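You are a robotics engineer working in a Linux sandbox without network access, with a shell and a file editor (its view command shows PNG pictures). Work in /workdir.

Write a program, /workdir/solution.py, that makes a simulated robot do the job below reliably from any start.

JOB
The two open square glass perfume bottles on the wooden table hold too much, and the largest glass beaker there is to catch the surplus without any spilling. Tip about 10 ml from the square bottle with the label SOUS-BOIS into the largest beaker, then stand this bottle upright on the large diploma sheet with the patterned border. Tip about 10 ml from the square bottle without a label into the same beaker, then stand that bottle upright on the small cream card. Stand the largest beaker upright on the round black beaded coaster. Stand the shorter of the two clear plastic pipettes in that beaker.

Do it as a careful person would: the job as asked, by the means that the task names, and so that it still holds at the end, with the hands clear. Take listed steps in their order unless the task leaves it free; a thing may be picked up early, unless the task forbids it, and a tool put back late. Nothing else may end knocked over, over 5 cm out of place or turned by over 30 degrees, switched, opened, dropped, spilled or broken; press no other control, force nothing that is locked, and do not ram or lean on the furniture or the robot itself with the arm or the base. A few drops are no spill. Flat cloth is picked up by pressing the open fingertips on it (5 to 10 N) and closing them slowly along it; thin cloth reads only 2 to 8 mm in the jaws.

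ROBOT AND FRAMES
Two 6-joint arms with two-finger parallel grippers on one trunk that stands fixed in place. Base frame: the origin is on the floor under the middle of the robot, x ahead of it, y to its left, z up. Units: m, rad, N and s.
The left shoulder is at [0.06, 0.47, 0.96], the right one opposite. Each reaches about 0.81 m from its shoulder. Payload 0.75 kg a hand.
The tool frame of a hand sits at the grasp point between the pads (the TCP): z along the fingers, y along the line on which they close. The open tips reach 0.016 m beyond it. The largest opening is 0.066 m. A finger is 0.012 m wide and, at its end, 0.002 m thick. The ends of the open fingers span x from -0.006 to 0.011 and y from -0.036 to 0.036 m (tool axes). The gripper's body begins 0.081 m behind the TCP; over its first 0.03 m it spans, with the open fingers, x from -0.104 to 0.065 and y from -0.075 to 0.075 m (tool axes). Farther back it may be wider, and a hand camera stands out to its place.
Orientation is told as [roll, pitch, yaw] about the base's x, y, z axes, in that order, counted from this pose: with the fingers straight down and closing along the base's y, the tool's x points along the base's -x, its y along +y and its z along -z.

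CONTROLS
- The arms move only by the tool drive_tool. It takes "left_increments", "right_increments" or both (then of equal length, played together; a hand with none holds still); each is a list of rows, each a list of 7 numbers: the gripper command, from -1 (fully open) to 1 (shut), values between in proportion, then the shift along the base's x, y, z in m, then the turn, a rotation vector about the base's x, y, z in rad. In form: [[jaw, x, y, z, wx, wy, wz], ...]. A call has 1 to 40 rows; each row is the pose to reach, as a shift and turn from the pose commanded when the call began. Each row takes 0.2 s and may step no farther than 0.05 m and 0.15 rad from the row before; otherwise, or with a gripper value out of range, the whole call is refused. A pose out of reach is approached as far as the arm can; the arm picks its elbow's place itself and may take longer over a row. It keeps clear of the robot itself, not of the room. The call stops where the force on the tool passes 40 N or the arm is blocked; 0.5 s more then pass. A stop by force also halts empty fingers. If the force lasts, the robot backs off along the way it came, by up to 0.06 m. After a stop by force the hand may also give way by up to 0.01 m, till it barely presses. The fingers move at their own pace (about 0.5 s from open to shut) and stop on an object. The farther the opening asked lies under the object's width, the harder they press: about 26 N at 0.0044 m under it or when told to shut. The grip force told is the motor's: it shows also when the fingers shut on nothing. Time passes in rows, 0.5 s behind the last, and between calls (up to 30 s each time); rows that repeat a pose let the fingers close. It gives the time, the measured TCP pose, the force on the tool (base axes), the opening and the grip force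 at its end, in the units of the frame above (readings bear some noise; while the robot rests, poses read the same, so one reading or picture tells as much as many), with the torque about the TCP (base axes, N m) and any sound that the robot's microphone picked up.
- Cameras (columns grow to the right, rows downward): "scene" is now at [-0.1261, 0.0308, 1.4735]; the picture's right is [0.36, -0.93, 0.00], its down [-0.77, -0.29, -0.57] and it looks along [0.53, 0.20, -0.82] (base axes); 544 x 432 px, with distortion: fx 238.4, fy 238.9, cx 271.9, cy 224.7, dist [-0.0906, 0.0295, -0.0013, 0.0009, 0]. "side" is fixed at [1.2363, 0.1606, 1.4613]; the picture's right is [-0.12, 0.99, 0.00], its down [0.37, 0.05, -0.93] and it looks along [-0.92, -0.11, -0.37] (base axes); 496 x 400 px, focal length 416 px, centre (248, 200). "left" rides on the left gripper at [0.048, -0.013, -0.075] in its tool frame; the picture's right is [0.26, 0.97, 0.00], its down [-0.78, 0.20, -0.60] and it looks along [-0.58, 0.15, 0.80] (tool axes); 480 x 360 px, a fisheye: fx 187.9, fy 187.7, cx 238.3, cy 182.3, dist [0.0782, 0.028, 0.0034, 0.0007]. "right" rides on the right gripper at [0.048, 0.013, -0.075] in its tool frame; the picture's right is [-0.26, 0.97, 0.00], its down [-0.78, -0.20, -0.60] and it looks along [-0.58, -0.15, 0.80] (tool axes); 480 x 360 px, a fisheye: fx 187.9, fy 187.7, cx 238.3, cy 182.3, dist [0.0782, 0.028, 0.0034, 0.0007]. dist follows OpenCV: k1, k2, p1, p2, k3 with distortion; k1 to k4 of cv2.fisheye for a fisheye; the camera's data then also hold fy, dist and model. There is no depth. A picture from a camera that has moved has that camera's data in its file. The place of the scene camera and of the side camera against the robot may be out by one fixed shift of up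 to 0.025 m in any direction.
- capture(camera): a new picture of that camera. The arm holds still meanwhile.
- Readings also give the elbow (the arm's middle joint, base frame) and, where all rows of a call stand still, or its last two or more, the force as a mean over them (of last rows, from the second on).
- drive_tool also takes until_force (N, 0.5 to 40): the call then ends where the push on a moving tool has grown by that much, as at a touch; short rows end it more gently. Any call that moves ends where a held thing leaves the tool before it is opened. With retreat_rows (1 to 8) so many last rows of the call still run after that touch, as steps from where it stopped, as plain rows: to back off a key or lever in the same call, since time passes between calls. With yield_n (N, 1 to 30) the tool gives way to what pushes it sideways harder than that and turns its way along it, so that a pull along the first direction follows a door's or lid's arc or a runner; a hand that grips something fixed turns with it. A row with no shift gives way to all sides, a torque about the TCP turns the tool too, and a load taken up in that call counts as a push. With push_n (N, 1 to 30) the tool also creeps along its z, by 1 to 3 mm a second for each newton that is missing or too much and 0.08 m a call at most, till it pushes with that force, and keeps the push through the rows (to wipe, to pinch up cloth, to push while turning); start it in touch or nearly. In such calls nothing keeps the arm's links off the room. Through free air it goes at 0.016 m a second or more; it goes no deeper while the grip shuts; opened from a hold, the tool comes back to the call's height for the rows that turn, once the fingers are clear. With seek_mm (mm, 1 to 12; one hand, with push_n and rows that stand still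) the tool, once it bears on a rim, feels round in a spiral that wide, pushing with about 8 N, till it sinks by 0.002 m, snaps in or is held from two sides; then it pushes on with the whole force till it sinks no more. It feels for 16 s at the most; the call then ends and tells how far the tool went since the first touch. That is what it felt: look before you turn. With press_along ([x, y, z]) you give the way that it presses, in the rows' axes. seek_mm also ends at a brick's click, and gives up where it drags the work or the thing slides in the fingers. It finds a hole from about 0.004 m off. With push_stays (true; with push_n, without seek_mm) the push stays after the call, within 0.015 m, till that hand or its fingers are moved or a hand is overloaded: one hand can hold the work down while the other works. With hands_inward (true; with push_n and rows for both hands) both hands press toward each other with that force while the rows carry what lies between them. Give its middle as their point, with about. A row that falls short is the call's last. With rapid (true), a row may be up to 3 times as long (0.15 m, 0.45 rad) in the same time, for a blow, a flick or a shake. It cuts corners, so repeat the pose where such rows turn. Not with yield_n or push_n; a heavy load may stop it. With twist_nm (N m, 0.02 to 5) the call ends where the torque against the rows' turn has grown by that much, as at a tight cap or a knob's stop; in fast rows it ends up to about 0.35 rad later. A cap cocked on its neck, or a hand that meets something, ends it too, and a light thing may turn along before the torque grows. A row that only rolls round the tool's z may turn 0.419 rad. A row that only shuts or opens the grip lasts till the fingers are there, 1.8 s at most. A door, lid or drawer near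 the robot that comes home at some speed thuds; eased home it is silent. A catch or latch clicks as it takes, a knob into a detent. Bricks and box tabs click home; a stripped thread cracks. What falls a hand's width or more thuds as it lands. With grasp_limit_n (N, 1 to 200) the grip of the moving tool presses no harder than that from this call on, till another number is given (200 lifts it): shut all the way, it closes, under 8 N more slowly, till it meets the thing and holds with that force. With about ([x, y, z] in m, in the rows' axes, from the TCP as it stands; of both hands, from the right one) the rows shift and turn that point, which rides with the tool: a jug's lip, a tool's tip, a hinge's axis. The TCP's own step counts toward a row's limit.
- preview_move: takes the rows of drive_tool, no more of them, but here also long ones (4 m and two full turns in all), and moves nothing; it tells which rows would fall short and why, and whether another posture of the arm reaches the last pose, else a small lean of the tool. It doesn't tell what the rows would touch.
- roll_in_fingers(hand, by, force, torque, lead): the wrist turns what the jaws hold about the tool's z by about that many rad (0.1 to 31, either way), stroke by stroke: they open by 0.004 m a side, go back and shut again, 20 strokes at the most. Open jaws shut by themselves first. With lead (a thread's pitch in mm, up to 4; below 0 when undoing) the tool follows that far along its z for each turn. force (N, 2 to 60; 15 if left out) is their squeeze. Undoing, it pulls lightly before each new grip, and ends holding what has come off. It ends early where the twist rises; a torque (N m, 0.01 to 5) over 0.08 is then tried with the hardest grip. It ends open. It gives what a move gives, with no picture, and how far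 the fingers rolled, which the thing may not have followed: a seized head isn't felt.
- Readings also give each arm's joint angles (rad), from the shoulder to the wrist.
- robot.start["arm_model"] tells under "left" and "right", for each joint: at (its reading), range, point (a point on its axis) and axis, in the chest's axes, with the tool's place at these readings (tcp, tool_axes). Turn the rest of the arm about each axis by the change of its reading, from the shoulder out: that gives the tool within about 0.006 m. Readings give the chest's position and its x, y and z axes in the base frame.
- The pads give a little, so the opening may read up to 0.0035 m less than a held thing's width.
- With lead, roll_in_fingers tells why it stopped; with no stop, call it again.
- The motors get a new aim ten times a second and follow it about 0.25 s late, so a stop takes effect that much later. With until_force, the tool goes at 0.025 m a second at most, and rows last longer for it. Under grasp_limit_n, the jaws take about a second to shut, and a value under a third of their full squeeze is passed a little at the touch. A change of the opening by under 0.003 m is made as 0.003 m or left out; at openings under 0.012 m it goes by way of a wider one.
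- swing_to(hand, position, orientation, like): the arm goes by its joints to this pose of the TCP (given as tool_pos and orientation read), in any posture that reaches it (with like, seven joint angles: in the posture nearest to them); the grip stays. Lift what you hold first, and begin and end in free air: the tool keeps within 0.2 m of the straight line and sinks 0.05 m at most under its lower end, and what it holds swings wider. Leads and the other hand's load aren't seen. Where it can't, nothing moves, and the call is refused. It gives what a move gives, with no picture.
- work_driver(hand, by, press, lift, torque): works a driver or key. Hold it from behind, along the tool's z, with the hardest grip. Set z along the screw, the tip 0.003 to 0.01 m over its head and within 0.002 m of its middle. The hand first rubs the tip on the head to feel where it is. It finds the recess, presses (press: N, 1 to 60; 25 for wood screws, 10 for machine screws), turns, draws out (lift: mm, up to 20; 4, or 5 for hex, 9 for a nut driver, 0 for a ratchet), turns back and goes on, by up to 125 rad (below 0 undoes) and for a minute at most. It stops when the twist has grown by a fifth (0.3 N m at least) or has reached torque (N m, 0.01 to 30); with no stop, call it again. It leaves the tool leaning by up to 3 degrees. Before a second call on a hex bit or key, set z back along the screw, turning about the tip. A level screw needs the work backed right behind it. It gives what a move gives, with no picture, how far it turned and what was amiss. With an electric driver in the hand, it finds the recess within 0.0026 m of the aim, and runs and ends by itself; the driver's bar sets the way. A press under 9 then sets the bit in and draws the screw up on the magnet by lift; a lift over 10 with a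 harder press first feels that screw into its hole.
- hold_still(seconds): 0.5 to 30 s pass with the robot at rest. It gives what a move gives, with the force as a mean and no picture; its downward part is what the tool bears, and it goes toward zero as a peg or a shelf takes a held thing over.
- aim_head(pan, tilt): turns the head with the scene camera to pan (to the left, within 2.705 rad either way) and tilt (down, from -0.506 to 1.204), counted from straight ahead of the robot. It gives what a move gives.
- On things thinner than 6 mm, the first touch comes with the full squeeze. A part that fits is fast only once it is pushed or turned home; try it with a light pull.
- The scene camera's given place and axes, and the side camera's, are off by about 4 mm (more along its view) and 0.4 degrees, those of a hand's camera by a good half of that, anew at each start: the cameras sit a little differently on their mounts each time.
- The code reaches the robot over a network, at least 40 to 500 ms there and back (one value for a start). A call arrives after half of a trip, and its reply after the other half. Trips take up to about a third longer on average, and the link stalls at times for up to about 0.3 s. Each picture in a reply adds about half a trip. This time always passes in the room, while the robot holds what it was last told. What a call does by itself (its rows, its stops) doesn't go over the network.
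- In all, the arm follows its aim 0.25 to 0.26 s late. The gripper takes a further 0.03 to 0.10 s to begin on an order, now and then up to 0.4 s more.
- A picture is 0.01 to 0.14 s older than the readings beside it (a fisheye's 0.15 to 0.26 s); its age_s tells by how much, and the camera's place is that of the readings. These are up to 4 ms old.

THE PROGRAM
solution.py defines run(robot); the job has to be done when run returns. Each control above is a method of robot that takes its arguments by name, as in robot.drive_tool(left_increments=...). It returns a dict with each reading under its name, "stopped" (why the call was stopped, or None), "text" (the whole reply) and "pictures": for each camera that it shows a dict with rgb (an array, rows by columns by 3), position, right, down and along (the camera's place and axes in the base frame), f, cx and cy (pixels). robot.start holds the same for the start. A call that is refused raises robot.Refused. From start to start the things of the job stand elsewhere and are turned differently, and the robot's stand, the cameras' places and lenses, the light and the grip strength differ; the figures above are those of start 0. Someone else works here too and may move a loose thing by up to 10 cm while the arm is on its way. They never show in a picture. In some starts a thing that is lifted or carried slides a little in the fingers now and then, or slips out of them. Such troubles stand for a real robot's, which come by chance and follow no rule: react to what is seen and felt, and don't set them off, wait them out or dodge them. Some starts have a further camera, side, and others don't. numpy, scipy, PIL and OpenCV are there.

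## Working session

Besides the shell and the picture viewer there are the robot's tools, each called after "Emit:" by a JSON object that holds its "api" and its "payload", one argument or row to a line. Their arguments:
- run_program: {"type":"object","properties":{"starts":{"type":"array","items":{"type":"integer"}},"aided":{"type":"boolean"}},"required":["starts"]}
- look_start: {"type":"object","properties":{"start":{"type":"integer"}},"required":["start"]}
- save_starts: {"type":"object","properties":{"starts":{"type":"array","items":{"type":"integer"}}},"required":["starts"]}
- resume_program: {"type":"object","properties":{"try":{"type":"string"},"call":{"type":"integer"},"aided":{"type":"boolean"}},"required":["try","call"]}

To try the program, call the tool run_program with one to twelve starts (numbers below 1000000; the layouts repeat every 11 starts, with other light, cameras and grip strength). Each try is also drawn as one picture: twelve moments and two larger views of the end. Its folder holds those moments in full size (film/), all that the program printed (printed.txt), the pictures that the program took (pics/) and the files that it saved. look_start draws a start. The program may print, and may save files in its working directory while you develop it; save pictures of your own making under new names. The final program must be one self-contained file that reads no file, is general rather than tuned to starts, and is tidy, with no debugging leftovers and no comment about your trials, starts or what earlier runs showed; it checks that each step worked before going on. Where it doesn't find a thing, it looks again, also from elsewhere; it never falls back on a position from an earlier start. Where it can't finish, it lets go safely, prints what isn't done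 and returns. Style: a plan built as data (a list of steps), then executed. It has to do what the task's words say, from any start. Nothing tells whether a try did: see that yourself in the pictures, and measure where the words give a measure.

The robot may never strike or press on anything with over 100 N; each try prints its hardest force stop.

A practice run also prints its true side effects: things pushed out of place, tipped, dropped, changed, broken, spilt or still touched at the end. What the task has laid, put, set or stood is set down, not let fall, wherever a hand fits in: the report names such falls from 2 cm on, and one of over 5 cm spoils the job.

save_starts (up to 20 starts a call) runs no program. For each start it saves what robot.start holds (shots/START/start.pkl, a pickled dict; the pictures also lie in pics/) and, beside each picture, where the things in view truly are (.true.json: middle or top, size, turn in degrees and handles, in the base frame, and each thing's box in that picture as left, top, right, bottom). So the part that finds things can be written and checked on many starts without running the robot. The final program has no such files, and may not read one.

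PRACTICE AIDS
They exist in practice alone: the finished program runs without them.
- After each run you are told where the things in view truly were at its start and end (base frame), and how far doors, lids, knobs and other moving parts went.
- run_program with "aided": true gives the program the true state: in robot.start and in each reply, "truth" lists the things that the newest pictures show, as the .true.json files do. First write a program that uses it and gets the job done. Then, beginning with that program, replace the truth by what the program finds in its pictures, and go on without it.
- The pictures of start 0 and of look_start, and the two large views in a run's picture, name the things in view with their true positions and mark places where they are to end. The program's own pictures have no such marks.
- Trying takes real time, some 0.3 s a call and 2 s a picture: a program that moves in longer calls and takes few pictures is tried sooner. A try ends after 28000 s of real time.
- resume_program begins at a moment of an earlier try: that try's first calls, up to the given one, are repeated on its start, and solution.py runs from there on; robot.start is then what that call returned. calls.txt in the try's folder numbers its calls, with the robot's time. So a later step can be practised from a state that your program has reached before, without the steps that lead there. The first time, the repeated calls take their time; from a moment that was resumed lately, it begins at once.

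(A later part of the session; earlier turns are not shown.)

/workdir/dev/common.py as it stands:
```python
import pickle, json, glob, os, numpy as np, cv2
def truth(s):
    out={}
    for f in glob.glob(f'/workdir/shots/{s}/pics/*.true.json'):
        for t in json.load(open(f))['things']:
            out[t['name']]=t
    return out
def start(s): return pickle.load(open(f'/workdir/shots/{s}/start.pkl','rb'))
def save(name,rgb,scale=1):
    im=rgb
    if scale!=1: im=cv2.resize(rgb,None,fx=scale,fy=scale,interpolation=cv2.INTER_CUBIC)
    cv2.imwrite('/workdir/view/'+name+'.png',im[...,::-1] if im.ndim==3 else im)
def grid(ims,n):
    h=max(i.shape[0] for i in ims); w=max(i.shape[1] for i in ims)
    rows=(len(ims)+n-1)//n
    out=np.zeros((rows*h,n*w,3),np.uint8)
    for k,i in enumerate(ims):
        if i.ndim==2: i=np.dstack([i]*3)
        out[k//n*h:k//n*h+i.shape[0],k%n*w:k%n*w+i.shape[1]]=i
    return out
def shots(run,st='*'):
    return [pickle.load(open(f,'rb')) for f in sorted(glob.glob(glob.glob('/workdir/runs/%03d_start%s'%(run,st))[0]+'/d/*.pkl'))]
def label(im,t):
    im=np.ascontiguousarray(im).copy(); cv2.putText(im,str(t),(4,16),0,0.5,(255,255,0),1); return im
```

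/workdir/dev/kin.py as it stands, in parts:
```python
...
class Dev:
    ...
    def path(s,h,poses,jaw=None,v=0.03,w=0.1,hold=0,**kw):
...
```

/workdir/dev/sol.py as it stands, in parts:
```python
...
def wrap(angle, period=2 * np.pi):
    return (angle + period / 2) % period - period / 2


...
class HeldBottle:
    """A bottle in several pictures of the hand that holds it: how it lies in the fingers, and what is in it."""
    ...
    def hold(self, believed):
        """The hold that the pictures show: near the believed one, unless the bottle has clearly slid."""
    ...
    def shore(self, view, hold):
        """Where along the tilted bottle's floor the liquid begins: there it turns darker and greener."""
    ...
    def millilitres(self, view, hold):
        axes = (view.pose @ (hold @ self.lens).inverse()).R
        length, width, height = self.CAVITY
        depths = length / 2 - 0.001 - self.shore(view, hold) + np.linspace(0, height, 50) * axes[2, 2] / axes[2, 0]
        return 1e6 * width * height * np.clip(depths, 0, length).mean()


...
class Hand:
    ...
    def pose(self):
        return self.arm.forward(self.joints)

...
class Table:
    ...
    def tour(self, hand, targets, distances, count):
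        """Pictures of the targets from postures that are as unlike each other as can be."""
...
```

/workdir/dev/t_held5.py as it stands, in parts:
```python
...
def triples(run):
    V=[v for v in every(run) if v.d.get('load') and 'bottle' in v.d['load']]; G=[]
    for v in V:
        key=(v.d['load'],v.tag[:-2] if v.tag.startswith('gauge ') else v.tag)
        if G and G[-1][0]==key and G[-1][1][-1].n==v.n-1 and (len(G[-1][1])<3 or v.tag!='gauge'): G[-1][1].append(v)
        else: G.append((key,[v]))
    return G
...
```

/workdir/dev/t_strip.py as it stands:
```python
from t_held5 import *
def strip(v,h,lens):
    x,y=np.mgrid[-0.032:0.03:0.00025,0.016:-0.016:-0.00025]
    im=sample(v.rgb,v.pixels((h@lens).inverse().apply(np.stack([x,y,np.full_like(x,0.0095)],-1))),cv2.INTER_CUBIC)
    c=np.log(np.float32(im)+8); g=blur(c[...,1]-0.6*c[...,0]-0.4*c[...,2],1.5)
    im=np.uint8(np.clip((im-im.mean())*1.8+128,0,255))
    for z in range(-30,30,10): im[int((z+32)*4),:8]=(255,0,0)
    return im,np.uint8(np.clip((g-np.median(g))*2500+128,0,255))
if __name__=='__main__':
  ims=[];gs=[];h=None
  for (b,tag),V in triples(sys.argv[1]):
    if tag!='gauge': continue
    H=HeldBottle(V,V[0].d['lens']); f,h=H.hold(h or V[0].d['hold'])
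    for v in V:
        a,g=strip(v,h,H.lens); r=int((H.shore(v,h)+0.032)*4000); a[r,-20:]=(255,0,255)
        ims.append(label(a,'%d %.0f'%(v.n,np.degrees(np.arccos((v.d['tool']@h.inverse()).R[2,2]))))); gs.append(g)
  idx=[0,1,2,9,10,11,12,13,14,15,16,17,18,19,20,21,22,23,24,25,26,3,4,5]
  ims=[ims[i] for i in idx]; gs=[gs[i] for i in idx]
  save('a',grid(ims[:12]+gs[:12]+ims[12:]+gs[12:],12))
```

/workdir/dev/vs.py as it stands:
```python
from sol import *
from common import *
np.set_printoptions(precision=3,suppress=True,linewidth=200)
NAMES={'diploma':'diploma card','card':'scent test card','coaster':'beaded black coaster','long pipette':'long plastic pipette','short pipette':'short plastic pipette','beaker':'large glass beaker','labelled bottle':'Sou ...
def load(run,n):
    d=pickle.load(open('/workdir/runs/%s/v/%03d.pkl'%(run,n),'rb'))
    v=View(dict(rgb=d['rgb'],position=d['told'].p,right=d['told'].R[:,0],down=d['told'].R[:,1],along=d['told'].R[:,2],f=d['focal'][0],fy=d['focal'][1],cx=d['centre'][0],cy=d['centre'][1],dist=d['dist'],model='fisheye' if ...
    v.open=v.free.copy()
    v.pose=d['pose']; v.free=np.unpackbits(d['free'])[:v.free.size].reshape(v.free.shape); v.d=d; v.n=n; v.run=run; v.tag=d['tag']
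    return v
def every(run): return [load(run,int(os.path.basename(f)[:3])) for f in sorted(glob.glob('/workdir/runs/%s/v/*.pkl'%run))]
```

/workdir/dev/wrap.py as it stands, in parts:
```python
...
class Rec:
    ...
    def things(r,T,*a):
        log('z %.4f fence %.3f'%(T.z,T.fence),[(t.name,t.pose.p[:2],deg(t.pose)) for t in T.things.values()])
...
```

```bash
cd /workdir/dev; export OMP_NUM_THREADS=1 OPENBLAS_NUM_THREADS=1; cat t_held5.py; cat > t_g1.py <<'E'
from t_strip import *
ims=[];raw=[]
for run in sys.argv[1:]:
  h=None
  for (b,tag),V in triples(run):
    if tag!='gauge': continue
    H=HeldBottle(V,V[0].d['lens']); f,h=H.hold(h or V[0].d['hold'])
    for v in V:
        a,g=strip(v,h,H.lens); r=int((H.shore(v,h)+0.032)*4000); a[r,-20:]=(255,0,255)
        ims.append(label(a,'%d %.0f'%(v.n,H.millilitres(v,h))))
    raw.append(cv2.resize(V[1].rgb[45:285,150:320],None,fx=2.25,fy=2.25,interpolation=cv2.INTER_CUBIC))
a=grid(ims,12); b=grid(raw,4); w=max(a.shape[1],b.shape[1])
save('a',np.vstack([np.pad(x,((0,0),(0,w-x.shape[1]),(0,0))) for x in (a,b)]))
E
python t_g1.py 011_start3 012_start0
```

```text
from vs import *
from held import true_hold,delta
import time,sys
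def triples(run):
    V=[v for v in every(run) if v.d.get('load') and 'bottle' in v.d['load']]; G=[]
    for v in V:
        key=(v.d['load'],v.tag[:-2] if v.tag.startswith('gauge ') else v.tag)
        if G and G[-1][0]==key and G[-1][1][-1].n==v.n-1 and (len(G[-1][1])<3 or v.tag!='gauge'): G[-1][1].append(v)
        else: G.append((key,[v]))
    return G
if __name__=='__main__':
  for run in sys.argv[1:]:
    first={}; last={}; off={}
    for (b,tag),V in triples(run):
        v=V[0]; V=V[:3]
        if b not in off: B=v.d['tool']@v.d['hold'].inverse(); off[b]=np.array(v.d['truth'][NAMES[b]]['centre'])-B.apply([0,0,0.0355]); first[b]=v.d['hold']
        if 'tour' in tag or 'inspect' in tag or 'pouring' in tag: continue
        v.d['hold']=first[b]
        H=HeldBottle(V,v.d['lens']); h0=last.get(b,first[b]); f,h=H.hold(h0); f0,_=H.polish(h0, np.array([1.2, 1, 0.7, 8, 5, 12]) / 1000, np.full(6, 0.004))
        if len(V)>1: last[b]=h
        d,tilt=true_hold(v,off[b]); B=v.d['tool']@h.inverse()
        print(run[-1],b[:5],tag.ljust(11),'%.2f %.2f'%(f,f0),np.round(delta(h,first[b]),1),'true',np.round(d*1000),'tilt %.1f true %d'%(np.degrees(np.arccos(B.R[2,2])),tilt),np.round([H.millilitres(w,h) for w in V],1) if tag in('tip','gauge') else '')
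```

View /workdir/view/a.png

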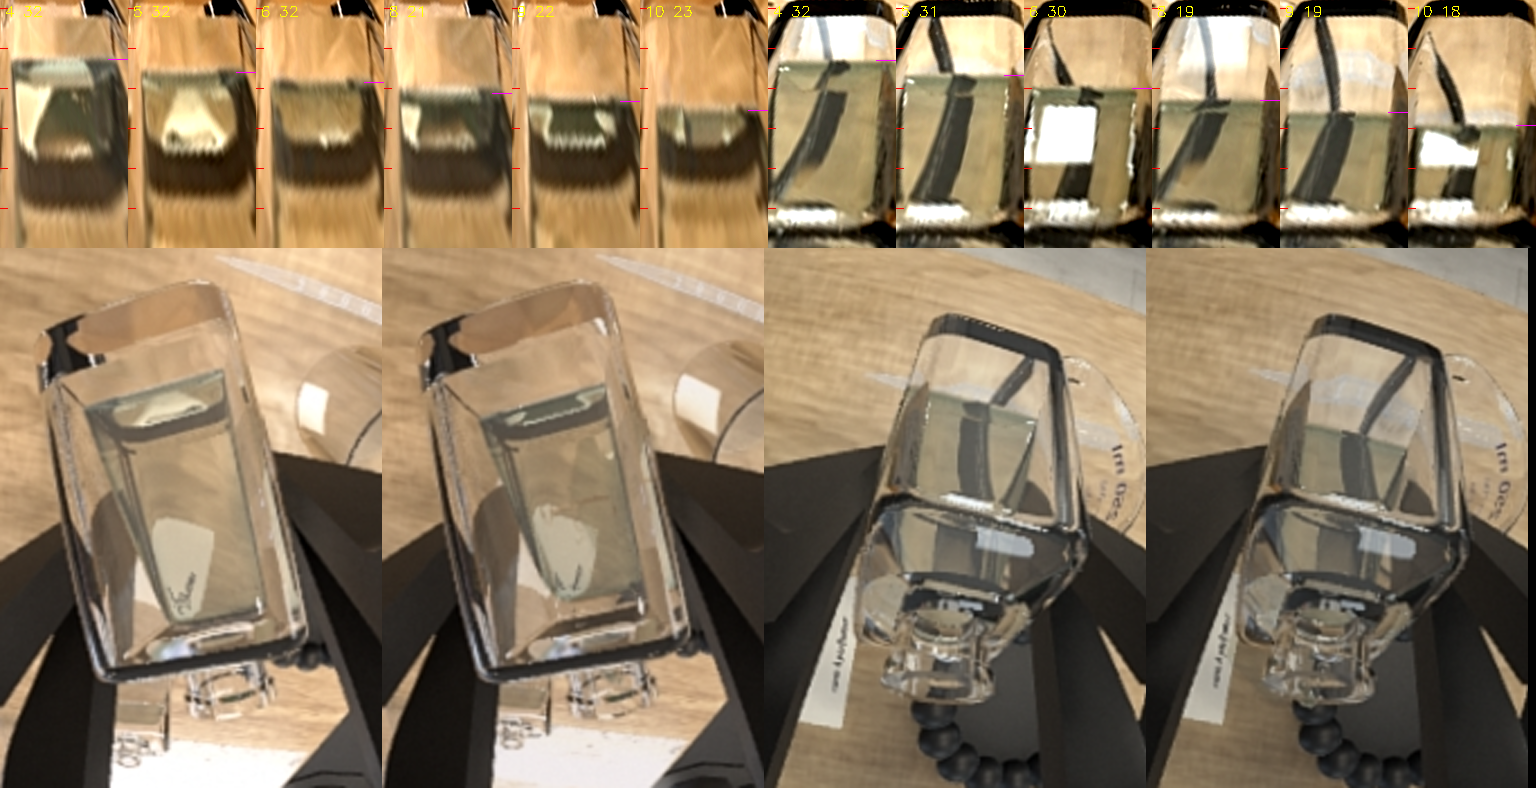

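```bash
cd /workdir/dev; export OMP_NUM_THREADS=1 OPENBLAS_NUM_THREADS=1; cat > t_p1.py <<'E'
from vs import *
ims=[]
for run in ('008_start0','008_start3','008_start2'):
    fs=sorted(glob.glob('/workdir/runs/%s/v/*.pkl'%run)); n=len(fs)
    for k in (n-4,n-2,n-1):
        v=load(run,k); t=v.d['truth'].get('short plastic pipette'); print(run,k,v.tag,v.d.get('load'),t and {a:t[a] for a in ('centre','yaw','tilt')},v.d['things']['beaker'].p,v.d['things']['short pipette'].R[:,0])
        ims.append(label(v.rgb,'%s %d'%(run,k)))
save('a',grid(ims,3))
E
python t_p1.py
```

```text
008_start0 74 tour short pipette {'centre': [0.463, 0.778, 1.111], 'yaw': -123.0, 'tilt': 96} [0.395 0.174 0.944] [ 1.    -0.008  0.   ]
008_start0 76 tour short pipette {'centre': [0.407, 0.482, 1.098], 'yaw': 128.0, 'tilt': 68} [0.395 0.174 0.944] [ 1.    -0.008  0.   ]
008_start0 77 head None {'centre': [0.407, 0.482, 1.098], 'yaw': 128.0, 'tilt': 68} [0.395 0.174 0.944] [ 1.    -0.008  0.   ]
008_start3 56 inspect None {'centre': [0.392, -0.249, 0.945], 'yaw': -90.0, 'tilt': 88} [ 0.338 -0.068  0.943] [1. 0. 0.]
008_start3 58 inspect short pipette {'centre': [0.468, -0.095, 1.072], 'yaw': -30.0, 'tilt': 90} [ 0.338 -0.068  0.943] [1. 0. 0.]
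008_start3 59 head None {'centre': [0.468, -0.095, 1.072], 'yaw': -30.0, 'tilt': 90} [ 0.338 -0.068  0.943] [1. 0. 0.]
008_start2 56 inspect plain bottle {'centre': [0.492, -0.399, 0.945], 'yaw': -90.0, 'tilt': 88} [ 0.483 -0.348  0.938] [ 1.    -0.012  0.   ]
008_start2 58 inspect plain bottle {'centre': [0.492, -0.399, 0.945], 'yaw': -90.0, 'tilt': 88} [ 0.483 -0.348  0.938] [ 1.    -0.012  0.   ]
008_start2 59 head None {'centre': [0.492, -0.399, 0.945], 'yaw': -90.0, 'tilt': 88} [ 0.483 -0.348  0.938] [ 1.    -0.012  0.   ]
```

View /workdir/view/a.png

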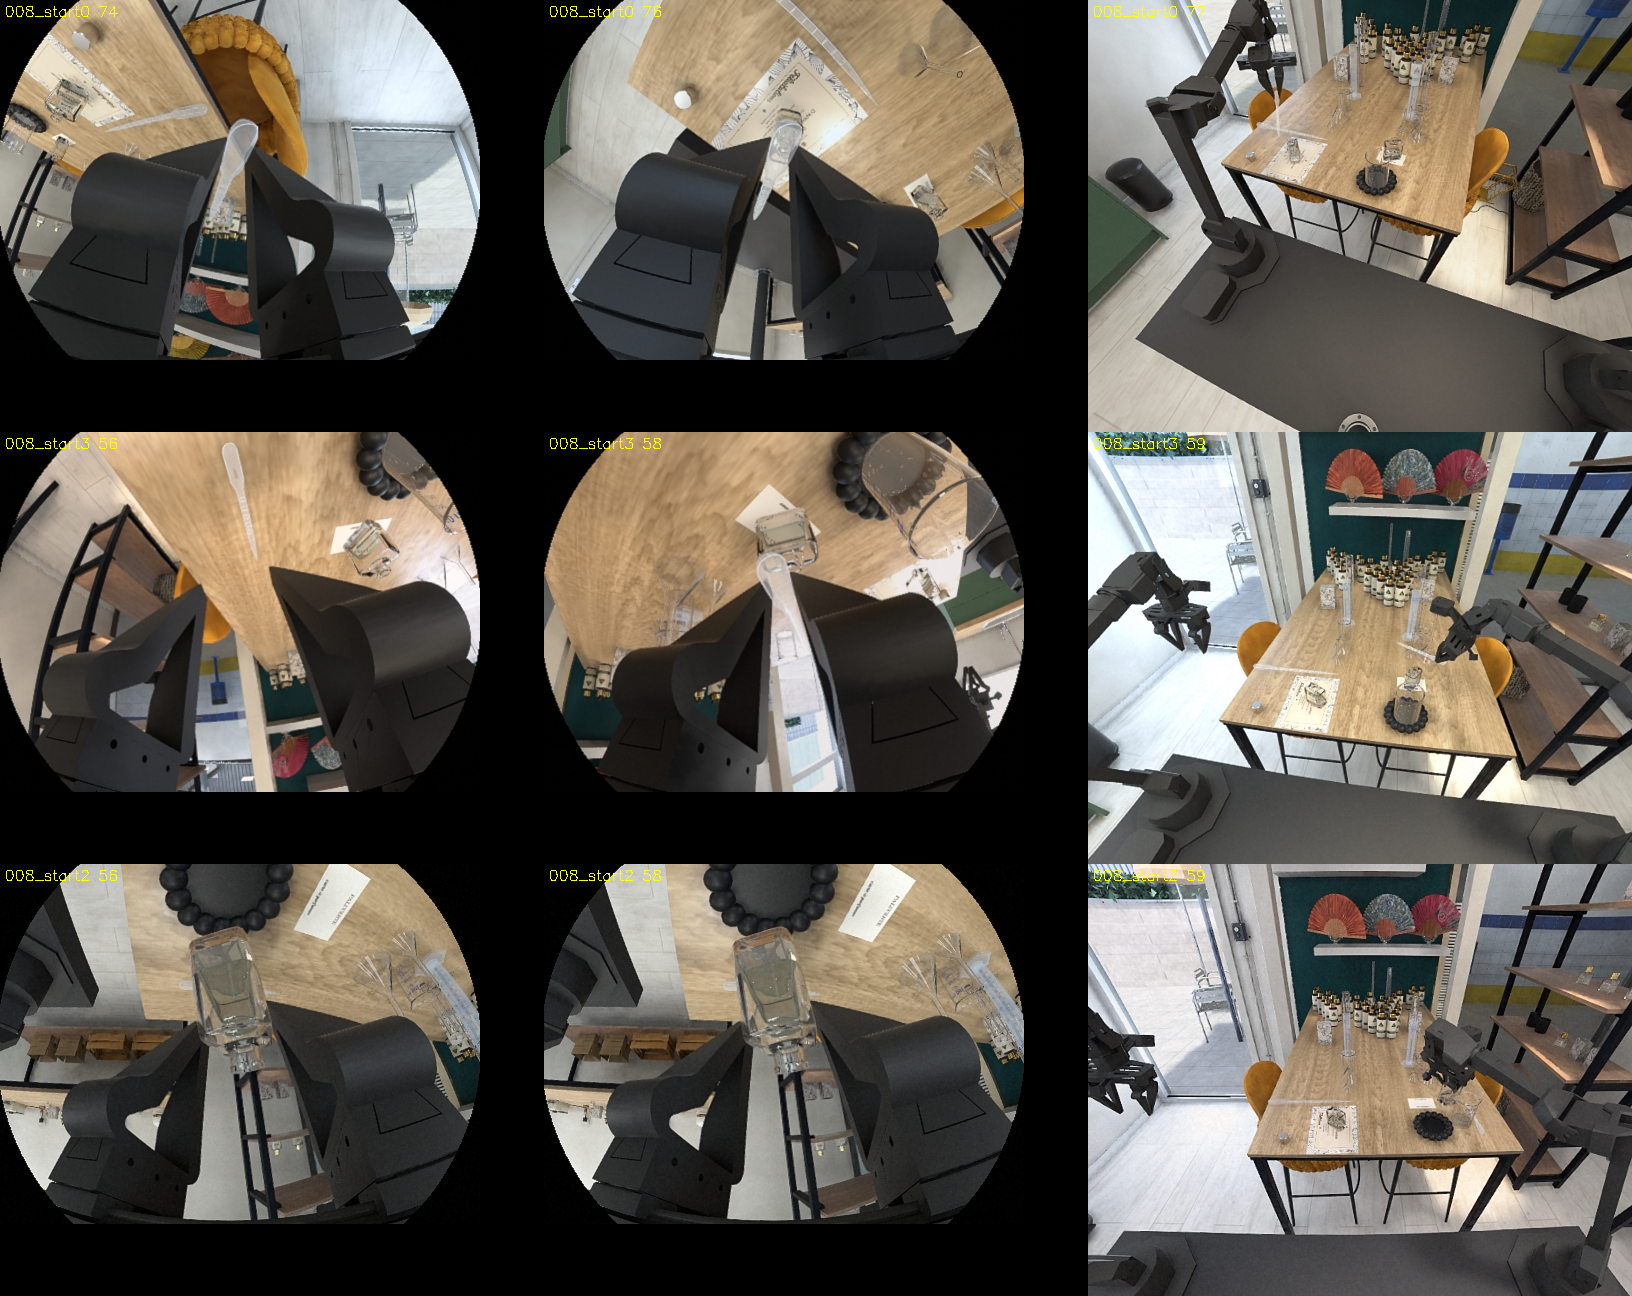

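```bash
cd /workdir; cat > solution.py <<'E'
import sys; sys.path.insert(0,'/workdir/dev')
import wrap, sol
def run(robot):
    ins=sol.insert
    def insert(T,steps):
        ins(T,steps); b=T.things['beaker'].pose.p
        hand=min(T.hands,key=lambda h:sol.np.linalg.norm(h.pose.p-b))
        T.tour(hand,[b+0.1*sol.UP],[0.22],2)
    sol.insert=insert
    wrap.run(robot)
E
cp dev/sol.py dev/sol_013.py
```

```text
(no output)
```

Emit:
{"api": "run_program", "payload": {
  "starts": [0,1,2,3,4,5,6,7,8,9,10],
  "aided": true
}}

```text
start 0: the program ran to its end; ended at 689 s after 259 calls; force stops 0; side effects: none; picture: runs/013_start0/film.png
truly, at the start (base frame, m): Sous-Bois perfume bottle middle [0.328, 0.284, 0.975], turned -48.0 degrees; large glass beaker middle [0.427, 0.05, 0.988], turned -90.0 degrees; diploma card middle [0.407, 0.462, 0.94], turned -178.0 degrees; unlabelled perfume bottle middle [0.416, 0.338, 0.975], turned 0.0 degrees; scent test card middle [0.52, 0.16, 0.94], turned -90.0 degrees; beaded black coaster middle [0.394, 0.17, 0.951], turned -176.0 degrees; short plastic pipette middle [0.442, 0.001, 0.945], turned -90.0 degrees; perfume bottle cap middle [0.35, 0.6, 0.952], turned -90.0 degrees; long plastic pipette middle [0.525, 0.546, 0.947], turned -177.0 degrees; small glass funnel middle [0.606, 0.417, 0.985], turned -90.0 degrees; long glass funnel middle [0.675, 0.413, 1.045], turned -90.0 degrees
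truly, at the end (base frame, m): Sous-Bois perfume bottle middle [0.406, 0.46, 0.976], turned 1.0 degrees; large glass beaker middle [0.395, 0.174, 0.995], turned -2.0 degrees; diploma card middle [0.407, 0.461, 0.94], turned -178.0 degrees; unlabelled perfume bottle middle [0.521, 0.159, 0.976], turned -60.0 degrees; scent test card middle [0.52, 0.16, 0.94], turned -90.0 degrees; beaded black coaster middle [0.395, 0.171, 0.951], turned -176.0 degrees; short plastic pipette middle [0.389, 0.163, 1.017], turned -11.0 degrees; perfume bottle cap middle [0.35, 0.6, 0.952], turned -90.0 degrees; long plastic pipette middle [0.525, 0.546, 0.947], turned -177.0 degrees; small glass funnel middle [0.606, 0.417, 0.985], turned -90.0 degrees; long glass funnel middle [0.675, 0.413, 1.045], turned -90.0 degrees

start 1: the program ran to its end; ended at 299 s after 94 calls; force stops 0; side effects: flacon show tipped; flacon show is still touched; picture: runs/013_start1/film.png
truly, at the start (base frame, m): Sous-Bois perfume bottle middle [0.289, 0.018, 0.975], turned -41.0 degrees; large glass beaker middle [0.377, -0.2, 0.988], turned -90.0 degrees; diploma card middle [0.357, 0.212, 0.94], turned -178.0 degrees; unlabelled perfume bottle middle [0.354, 0.098, 0.975], turned 157.0 degrees; scent test card middle [0.47, -0.09, 0.94], turned -90.0 degrees; beaded black coaster middle [0.35, -0.1, 0.951], turned -90.0 degrees; short plastic pipette middle [0.392, -0.249, 0.945], turned -90.0 degrees; perfume bottle cap middle [0.3, 0.35, 0.952], turned -90.0 degrees; long plastic pipette middle [0.475, 0.296, 0.947], turned -177.0 degrees; small glass funnel middle [0.556, 0.167, 0.985], turned -90.0 degrees
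truly, at the end (base frame, m): Sous-Bois perfume bottle middle [0.411, -0.205, 1.096], turned 0.0 degrees; large glass beaker middle [0.377, -0.2, 0.988], turned -90.0 degrees; diploma card middle [0.357, 0.212, 0.94], turned -178.0 degrees; unlabelled perfume bottle middle [0.354, 0.098, 0.975], turned 157.0 degrees; scent test card middle [0.47, -0.09, 0.94], turned -90.0 degrees; beaded black coaster middle [0.35, -0.1, 0.951], turned -90.0 degrees; short plastic pipette middle [0.392, -0.249, 0.945], turned -90.0 degrees; perfume bottle cap middle [0.3, 0.35, 0.952], turned -90.0 degrees; long glass funnel middle [0.615, -0.151, 1.043], turned -90.0 degrees; small glass funnel middle [0.625, -0.089, 0.985], turned -90.0 degrees; long plastic pipette middle [0.475, 0.296, 0.947], turned -177.0 degrees; glass beaker middle [0.685, -0.123, 0.977], turned -80.0 degrees; plastic measuring cylinder middle [0.735, -0.09, 1.04], turned 90.0 degrees; small measuring cylinder middle [0.785, -0.133, 1.004], turned 30.0 degrees; small glass funnel middle [0.556, 0.167, 0.985], turned -90.0 degrees; glass measuring cylinder middle [0.835, -0.11, 1.07], turned 96.0 degrees

start 2: the program ran to its end; ended at 1127 s after 358 calls; force stops 0; side effects: flacon show tipped; spilled 10 ml or g; flacon show was dropped, not set down; something was spilt; picture: runs/013_start2/film.png
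truly, at the start (base frame, m): Sous-Bois perfume bottle middle [0.365, -0.097, 0.975], turned 96.0 degrees; large glass beaker middle [0.477, -0.35, 0.988], turned -90.0 degrees; diploma card middle [0.457, 0.062, 0.94], turned -178.0 degrees; unlabelled perfume bottle middle [0.465, -0.135, 0.975], turned -114.0 degrees; scent test card middle [0.57, -0.24, 0.94], turned -90.0 degrees; beaded black coaster middle [0.45, -0.25, 0.951], turned -90.0 degrees; perfume bottle cap middle [0.4, 0.2, 0.952], turned -90.0 degrees; long plastic pipette middle [0.575, 0.146, 0.947], turned -177.0 degrees
truly, at the end (base frame, m): Sous-Bois perfume bottle middle [0.542, -0.486, 0.017], turned 46.0 degrees; large glass beaker middle [0.477, -0.35, 0.988], turned -90.0 degrees; diploma card middle [0.457, 0.062, 0.94], turned -178.0 degrees; unlabelled perfume bottle middle [0.465, -0.135, 0.975], turned -114.0 degrees; scent test card middle [0.57, -0.24, 0.94], turned -90.0 degrees; beaded black coaster middle [0.45, -0.25, 0.951], turned -90.0 degrees; short plastic pipette middle [0.492, -0.399, 0.945], turned -90.0 degrees; perfume bottle cap middle [0.4, 0.2, 0.952], turned -90.0 degrees; long plastic pipette middle [0.575, 0.146, 0.947], turned -177.0 degrees

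start 3: the program ran to its end; ended at 579 s after 206 calls; force stops 0; side effects: none; picture: runs/013_start3/film.png
truly, at the start (base frame, m): Sous-Bois perfume bottle middle [0.339, 0.031, 0.975], turned -178.0 degrees; large glass beaker middle [0.377, -0.2, 0.988], turned -90.0 degrees; diploma card middle [0.357, 0.212, 0.94], turned -178.0 degrees; unlabelled perfume bottle middle [0.45, 0.062, 0.975], turned 12.0 degrees; scent test card middle [0.47, -0.09, 0.94], turned -90.0 degrees; beaded black coaster middle [0.341, -0.069, 0.951], turned -85.0 degrees; short plastic pipette middle [0.392, -0.249, 0.945], turned -90.0 degrees; perfume bottle cap middle [0.3, 0.35, 0.952], turned -90.0 degrees; long plastic pipette middle [0.475, 0.296, 0.947], turned -177.0 degrees; small glass funnel middle [0.556, 0.167, 0.985], turned -90.0 degrees
truly, at the end (base frame, m): Sous-Bois perfume bottle middle [0.308, 0.192, 0.976], turned -103.0 degrees; large glass beaker middle [0.337, -0.072, 0.995], turned 91.0 degrees; diploma card middle [0.357, 0.212, 0.94], turned -178.0 degrees; unlabelled perfume bottle middle [0.468, -0.091, 0.976], turned -30.0 degrees; scent test card middle [0.47, -0.09, 0.94], turned -90.0 degrees; beaded black coaster middle [0.339, -0.07, 0.951], turned -84.0 degrees; short plastic pipette middle [0.349, -0.071, 1.017], turned 94.0 degrees; perfume bottle cap middle [0.3, 0.35, 0.952], turned -90.0 degrees; long plastic pipette middle [0.475, 0.296, 0.947], turned -177.0 degrees; small glass funnel middle [0.556, 0.167, 0.985], turned -90.0 degrees

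start 4: the program ran to its end; ended at 523 s after 190 calls; force stops 0; side effects: none; picture: runs/013_start4/film.png
truly, at the start (base frame, m): Sous-Bois perfume bottle middle [0.343, 0.347, 0.975], turned 52.0 degrees; large glass beaker middle [0.427, 0.05, 0.988], turned -90.0 degrees; diploma card middle [0.407, 0.462, 0.94], turned -178.0 degrees; unlabelled perfume bottle middle [0.433, 0.291, 0.975], turned 123.0 degrees; scent test card middle [0.52, 0.16, 0.94], turned -90.0 degrees; beaded black coaster middle [0.4, 0.15, 0.951], turned -90.0 degrees; short plastic pipette middle [0.442, 0.001, 0.945], turned -90.0 degrees; perfume bottle cap middle [0.35, 0.6, 0.952], turned -90.0 degrees; long plastic pipette middle [0.525, 0.546, 0.947], turned -177.0 degrees; small glass funnel middle [0.606, 0.417, 0.985], turned -90.0 degrees; long glass funnel middle [0.675, 0.413, 1.045], turned -90.0 degrees
truly, at the end (base frame, m): Sous-Bois perfume bottle middle [0.41, 0.461, 0.976], turned 0.0 degrees; large glass beaker middle [0.401, 0.153, 0.995], turned -2.0 degrees; diploma card middle [0.407, 0.462, 0.94], turned -178.0 degrees; unlabelled perfume bottle middle [0.522, 0.158, 0.976], turned 104.0 degrees; scent test card middle [0.52, 0.16, 0.94], turned -90.0 degrees; beaded black coaster middle [0.4, 0.151, 0.951], turned -90.0 degrees; short plastic pipette middle [0.395, 0.142, 1.018], turned 1.0 degrees; perfume bottle cap middle [0.35, 0.6, 0.952], turned -90.0 degrees; long plastic pipette middle [0.525, 0.546, 0.947], turned -177.0 degrees; small glass funnel middle [0.606, 0.417, 0.985], turned -90.0 degrees; long glass funnel middle [0.675, 0.413, 1.045], turned -90.0 degrees

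start 5: the program ran to its end; ended at 808 s after 301 calls; force stops 0; side effects: none; picture: runs/013_start5/film.png
truly, at the start (base frame, m): Sous-Bois perfume bottle middle [0.375, 0.266, 0.975], turned -108.0 degrees; large glass beaker middle [0.358, -0.072, 0.988], turned 3.0 degrees; diploma card middle [0.407, 0.462, 0.94], turned -178.0 degrees; unlabelled perfume bottle middle [0.421, 0.344, 0.975], turned -73.0 degrees; scent test card middle [0.52, 0.16, 0.94], turned -90.0 degrees; beaded black coaster middle [0.4, 0.15, 0.951], turned -90.0 degrees; short plastic pipette middle [0.442, 0.001, 0.945], turned -90.0 degrees; perfume bottle cap middle [0.35, 0.6, 0.952], turned -90.0 degrees; long plastic pipette middle [0.525, 0.546, 0.947], turned -177.0 degrees; small glass funnel middle [0.606, 0.417, 0.985], turned -90.0 degrees; long glass funnel middle [0.675, 0.413, 1.045], turned -90.0 degrees
truly, at the end (base frame, m): Sous-Bois perfume bottle middle [0.408, 0.461, 0.976], turned -178.0 degrees; large glass beaker middle [0.4, 0.153, 0.995], turned 6.0 degrees; diploma card middle [0.407, 0.461, 0.94], turned -178.0 degrees; unlabelled perfume bottle middle [0.519, 0.16, 0.976], turned 105.0 degrees; scent test card middle [0.52, 0.16, 0.94], turned -90.0 degrees; beaded black coaster middle [0.4, 0.151, 0.951], turned -90.0 degrees; short plastic pipette middle [0.393, 0.141, 1.018], turned 2.0 degrees; perfume bottle cap middle [0.35, 0.6, 0.952], turned -90.0 degrees; long plastic pipette middle [0.525, 0.546, 0.947], turned -177.0 degrees; small glass funnel middle [0.606, 0.417, 0.985], turned -90.0 degrees; long glass funnel middle [0.675, 0.413, 1.045], turned -90.0 degrees

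start 6: the program ran to its end; ended at 567 s after 211 calls; force stops 0; side effects: none; picture: runs/013_start6/film.png
truly, at the start (base frame, m): Sous-Bois perfume bottle middle [0.388, -0.036, 0.975], turned -103.0 degrees; large glass beaker middle [0.427, -0.25, 0.988], turned -90.0 degrees; diploma card middle [0.407, 0.162, 0.94], turned -178.0 degrees; unlabelled perfume bottle middle [0.383, 0.047, 0.975], turned -6.0 degrees; scent test card middle [0.52, -0.14, 0.94], turned -90.0 degrees; beaded black coaster middle [0.4, -0.15, 0.951], turned -90.0 degrees; short plastic pipette middle [0.442, -0.299, 0.945], turned -90.0 degrees; perfume bottle cap middle [0.35, 0.3, 0.952], turned -90.0 degrees; long plastic pipette middle [0.525, 0.246, 0.947], turned -177.0 degrees
truly, at the end (base frame, m): Sous-Bois perfume bottle middle [0.36, 0.159, 0.976], turned -117.0 degrees; large glass beaker middle [0.395, -0.15, 0.995], turned 32.0 degrees; diploma card middle [0.407, 0.162, 0.94], turned -178.0 degrees; unlabelled perfume bottle middle [0.522, -0.14, 0.976], turned -29.0 degrees; scent test card middle [0.52, -0.14, 0.94], turned -90.0 degrees; beaded black coaster middle [0.398, -0.15, 0.951], turned -90.0 degrees; short plastic pipette middle [0.407, -0.155, 1.018], turned 94.0 degrees; perfume bottle cap middle [0.35, 0.3, 0.952], turned -90.0 degrees; long plastic pipette middle [0.525, 0.246, 0.947], turned -177.0 degrees

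start 7: the program ran to its end; ended at 601 s after 229 calls; force stops 0; side effects: none; picture: runs/013_start7/film.png
truly, at the start (base frame, m): Sous-Bois perfume bottle middle [0.274, 0.01, 0.975], turned -40.0 degrees; large glass beaker middle [0.377, -0.2, 0.988], turned -90.0 degrees; diploma card middle [0.357, 0.212, 0.94], turned -178.0 degrees; unlabelled perfume bottle middle [0.366, 0.03, 0.975], turned -16.0 degrees; scent test card middle [0.47, -0.09, 0.94], turned -90.0 degrees; beaded black coaster middle [0.35, -0.1, 0.951], turned -90.0 degrees; short plastic pipette middle [0.392, -0.249, 0.945], turned -90.0 degrees; perfume bottle cap middle [0.3, 0.35, 0.952], turned -90.0 degrees; long plastic pipette middle [0.475, 0.296, 0.947], turned -177.0 degrees; small glass funnel middle [0.556, 0.167, 0.985], turned -90.0 degrees
truly, at the end (base frame, m): Sous-Bois perfume bottle middle [0.311, 0.193, 0.976], turned -103.0 degrees; large glass beaker middle [0.346, -0.099, 0.995], turned 60.0 degrees; diploma card middle [0.356, 0.212, 0.94], turned -178.0 degrees; unlabelled perfume bottle middle [0.469, -0.089, 0.976], turned -31.0 degrees; scent test card middle [0.47, -0.09, 0.94], turned -90.0 degrees; beaded black coaster middle [0.35, -0.1, 0.951], turned -90.0 degrees; short plastic pipette middle [0.358, -0.104, 1.018], turned 88.0 degrees; perfume bottle cap middle [0.3, 0.35, 0.952], turned -90.0 degrees; long plastic pipette middle [0.475, 0.296, 0.947], turned -177.0 degrees

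start 8: the program ran to its end; ended at 233 s after 78 calls; force stops 0; side effects: flacon show tipped; flacon show is still touched; picture: runs/013_start8/film.png
truly, at the start (base frame, m): Sous-Bois perfume bottle middle [0.283, 0.249, 0.975], turned 30.0 degrees; large glass beaker middle [0.377, 0.0, 0.988], turned -90.0 degrees; diploma card middle [0.357, 0.412, 0.94], turned -178.0 degrees; unlabelled perfume bottle middle [0.364, 0.257, 0.975], turned 98.0 degrees; scent test card middle [0.47, 0.11, 0.94], turned -90.0 degrees; beaded black coaster middle [0.35, 0.1, 0.951], turned -90.0 degrees; short plastic pipette middle [0.392, -0.049, 0.945], turned -90.0 degrees; perfume bottle cap middle [0.3, 0.55, 0.952], turned -90.0 degrees; long plastic pipette middle [0.475, 0.496, 0.947], turned -177.0 degrees; small glass funnel middle [0.556, 0.367, 0.985], turned -90.0 degrees; long glass funnel middle [0.625, 0.363, 1.045], turned -90.0 degrees
truly, at the end (base frame, m): Sous-Bois perfume bottle middle [0.408, -0.017, 1.095], turned 150.0 degrees; large glass beaker middle [0.377, 0.0, 0.988], turned -90.0 degrees; diploma card middle [0.357, 0.412, 0.94], turned -178.0 degrees; unlabelled perfume bottle middle [0.364, 0.257, 0.975], turned 98.0 degrees; scent test card middle [0.47, 0.11, 0.94], turned -90.0 degrees; beaded black coaster middle [0.35, 0.1, 0.951], turned -90.0 degrees; short plastic pipette middle [0.392, -0.049, 0.945], turned -90.0 degrees; long glass funnel middle [0.615, 0.049, 1.043], turned -90.0 degrees; small glass funnel middle [0.625, 0.111, 0.985], turned -90.0 degrees; glass beaker middle [0.685, 0.077, 0.977], turned -80.0 degrees; plastic measuring cylinder middle [0.735, 0.11, 1.04], turned 90.0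 degrees; small measuring cylinder middle [0.785, 0.067, 1.004], turned 30.0 degrees; glass measuring cylinder middle [0.835, 0.09, 1.07], turned 96.0 degrees

start 9: the program ran to its end; ended at 416 s after 142 calls; force stops 1, the hardest at 40 N; side effects: flacon show tipped; flacon show is still touched; picture: runs/013_start9/film.png
truly, at the start (base frame, m): Sous-Bois perfume bottle middle [0.302, 0.212, 0.975], turned 162.0 degrees; large glass beaker middle [0.377, 0.0, 0.988], turned -90.0 degrees; diploma card middle [0.357, 0.412, 0.94], turned -178.0 degrees; unlabelled perfume bottle middle [0.389, 0.248, 0.975], turned 102.0 degrees; scent test card middle [0.47, 0.11, 0.94], turned -90.0 degrees; beaded black coaster middle [0.35, 0.1, 0.951], turned -90.0 degrees; short plastic pipette middle [0.392, -0.049, 0.945], turned -90.0 degrees; perfume bottle cap middle [0.3, 0.55, 0.952], turned -90.0 degrees; long plastic pipette middle [0.475, 0.496, 0.947], turned -177.0 degrees; small glass funnel middle [0.556, 0.367, 0.985], turned -90.0 degrees; long glass funnel middle [0.625, 0.363, 1.045], turned -90.0 degrees
truly, at the end (base frame, m): Sous-Bois perfume bottle middle [0.211, -0.121, 1.114], turned 89.0 degrees; large glass beaker middle [0.364, -0.02, 0.988], turned -70.0 degrees; diploma card middle [0.357, 0.412, 0.94], turned -178.0 degrees; unlabelled perfume bottle middle [0.389, 0.248, 0.975], turned 102.0 degrees; scent test card middle [0.47, 0.11, 0.94], turned -90.0 degrees; beaded black coaster middle [0.35, 0.1, 0.951], turned -90.0 degrees; short plastic pipette middle [0.392, -0.062, 0.945], turned -128.0 degrees; perfume bottle cap middle [0.3, 0.55, 0.952], turned -90.0 degrees; long plastic pipette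 middle [0.475, 0.496, 0.947], turned -177.0 degrees; small glass funnel middle [0.556, 0.367, 0.985], turned -90.0 degrees; long glass funnel middle [0.625, 0.363, 1.045], turned -90.0 degrees

start 10: the program ran to its end; ended at 730 s after 307 calls; force stops 0; side effects: none; picture: runs/013_start10/film.png
truly, at the start (base frame, m): Sous-Bois perfume bottle middle [0.284, 0.259, 0.975], turned -80.0 degrees; large glass beaker middle [0.377, 0.0, 0.988], turned -90.0 degrees; diploma card middle [0.357, 0.412, 0.94], turned -178.0 degrees; unlabelled perfume bottle middle [0.366, 0.218, 0.975], turned 75.0 degrees; scent test card middle [0.47, 0.11, 0.94], turned -90.0 degrees; beaded black coaster middle [0.35, 0.1, 0.951], turned -90.0 degrees; short plastic pipette middle [0.392, -0.049, 0.945], turned -90.0 degrees; perfume bottle cap middle [0.3, 0.55, 0.952], turned -90.0 degrees; long plastic pipette middle [0.475, 0.496, 0.947], turned -177.0 degrees; small glass funnel middle [0.556, 0.367, 0.985], turned -90.0 degrees; long glass funnel middle [0.625, 0.363, 1.045], turned -90.0 degrees
truly, at the end (base frame, m): Sous-Bois perfume bottle middle [0.358, 0.411, 0.976], turned 1.0 degrees; large glass beaker middle [0.35, 0.103, 0.995], turned 2.0 degrees; diploma card middle [0.357, 0.411, 0.94], turned -178.0 degrees; unlabelled perfume bottle middle [0.469, 0.112, 0.976], turned 90.0 degrees; scent test card middle [0.47, 0.11, 0.94], turned -90.0 degrees; beaded black coaster middle [0.35, 0.1, 0.951], turned -90.0 degrees; short plastic pipette middle [0.35, 0.091, 1.017], turned 11.0 degrees; perfume bottle cap middle [0.3, 0.55, 0.952], turned -90.0 degrees; long plastic pipette middle [0.475, 0.496, 0.947], turned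 -177.0 degrees; small glass funnel middle [0.556, 0.367, 0.985], turned -90.0 degrees; long glass funnel middle [0.625, 0.363, 1.045], turned -90.0 degrees
```

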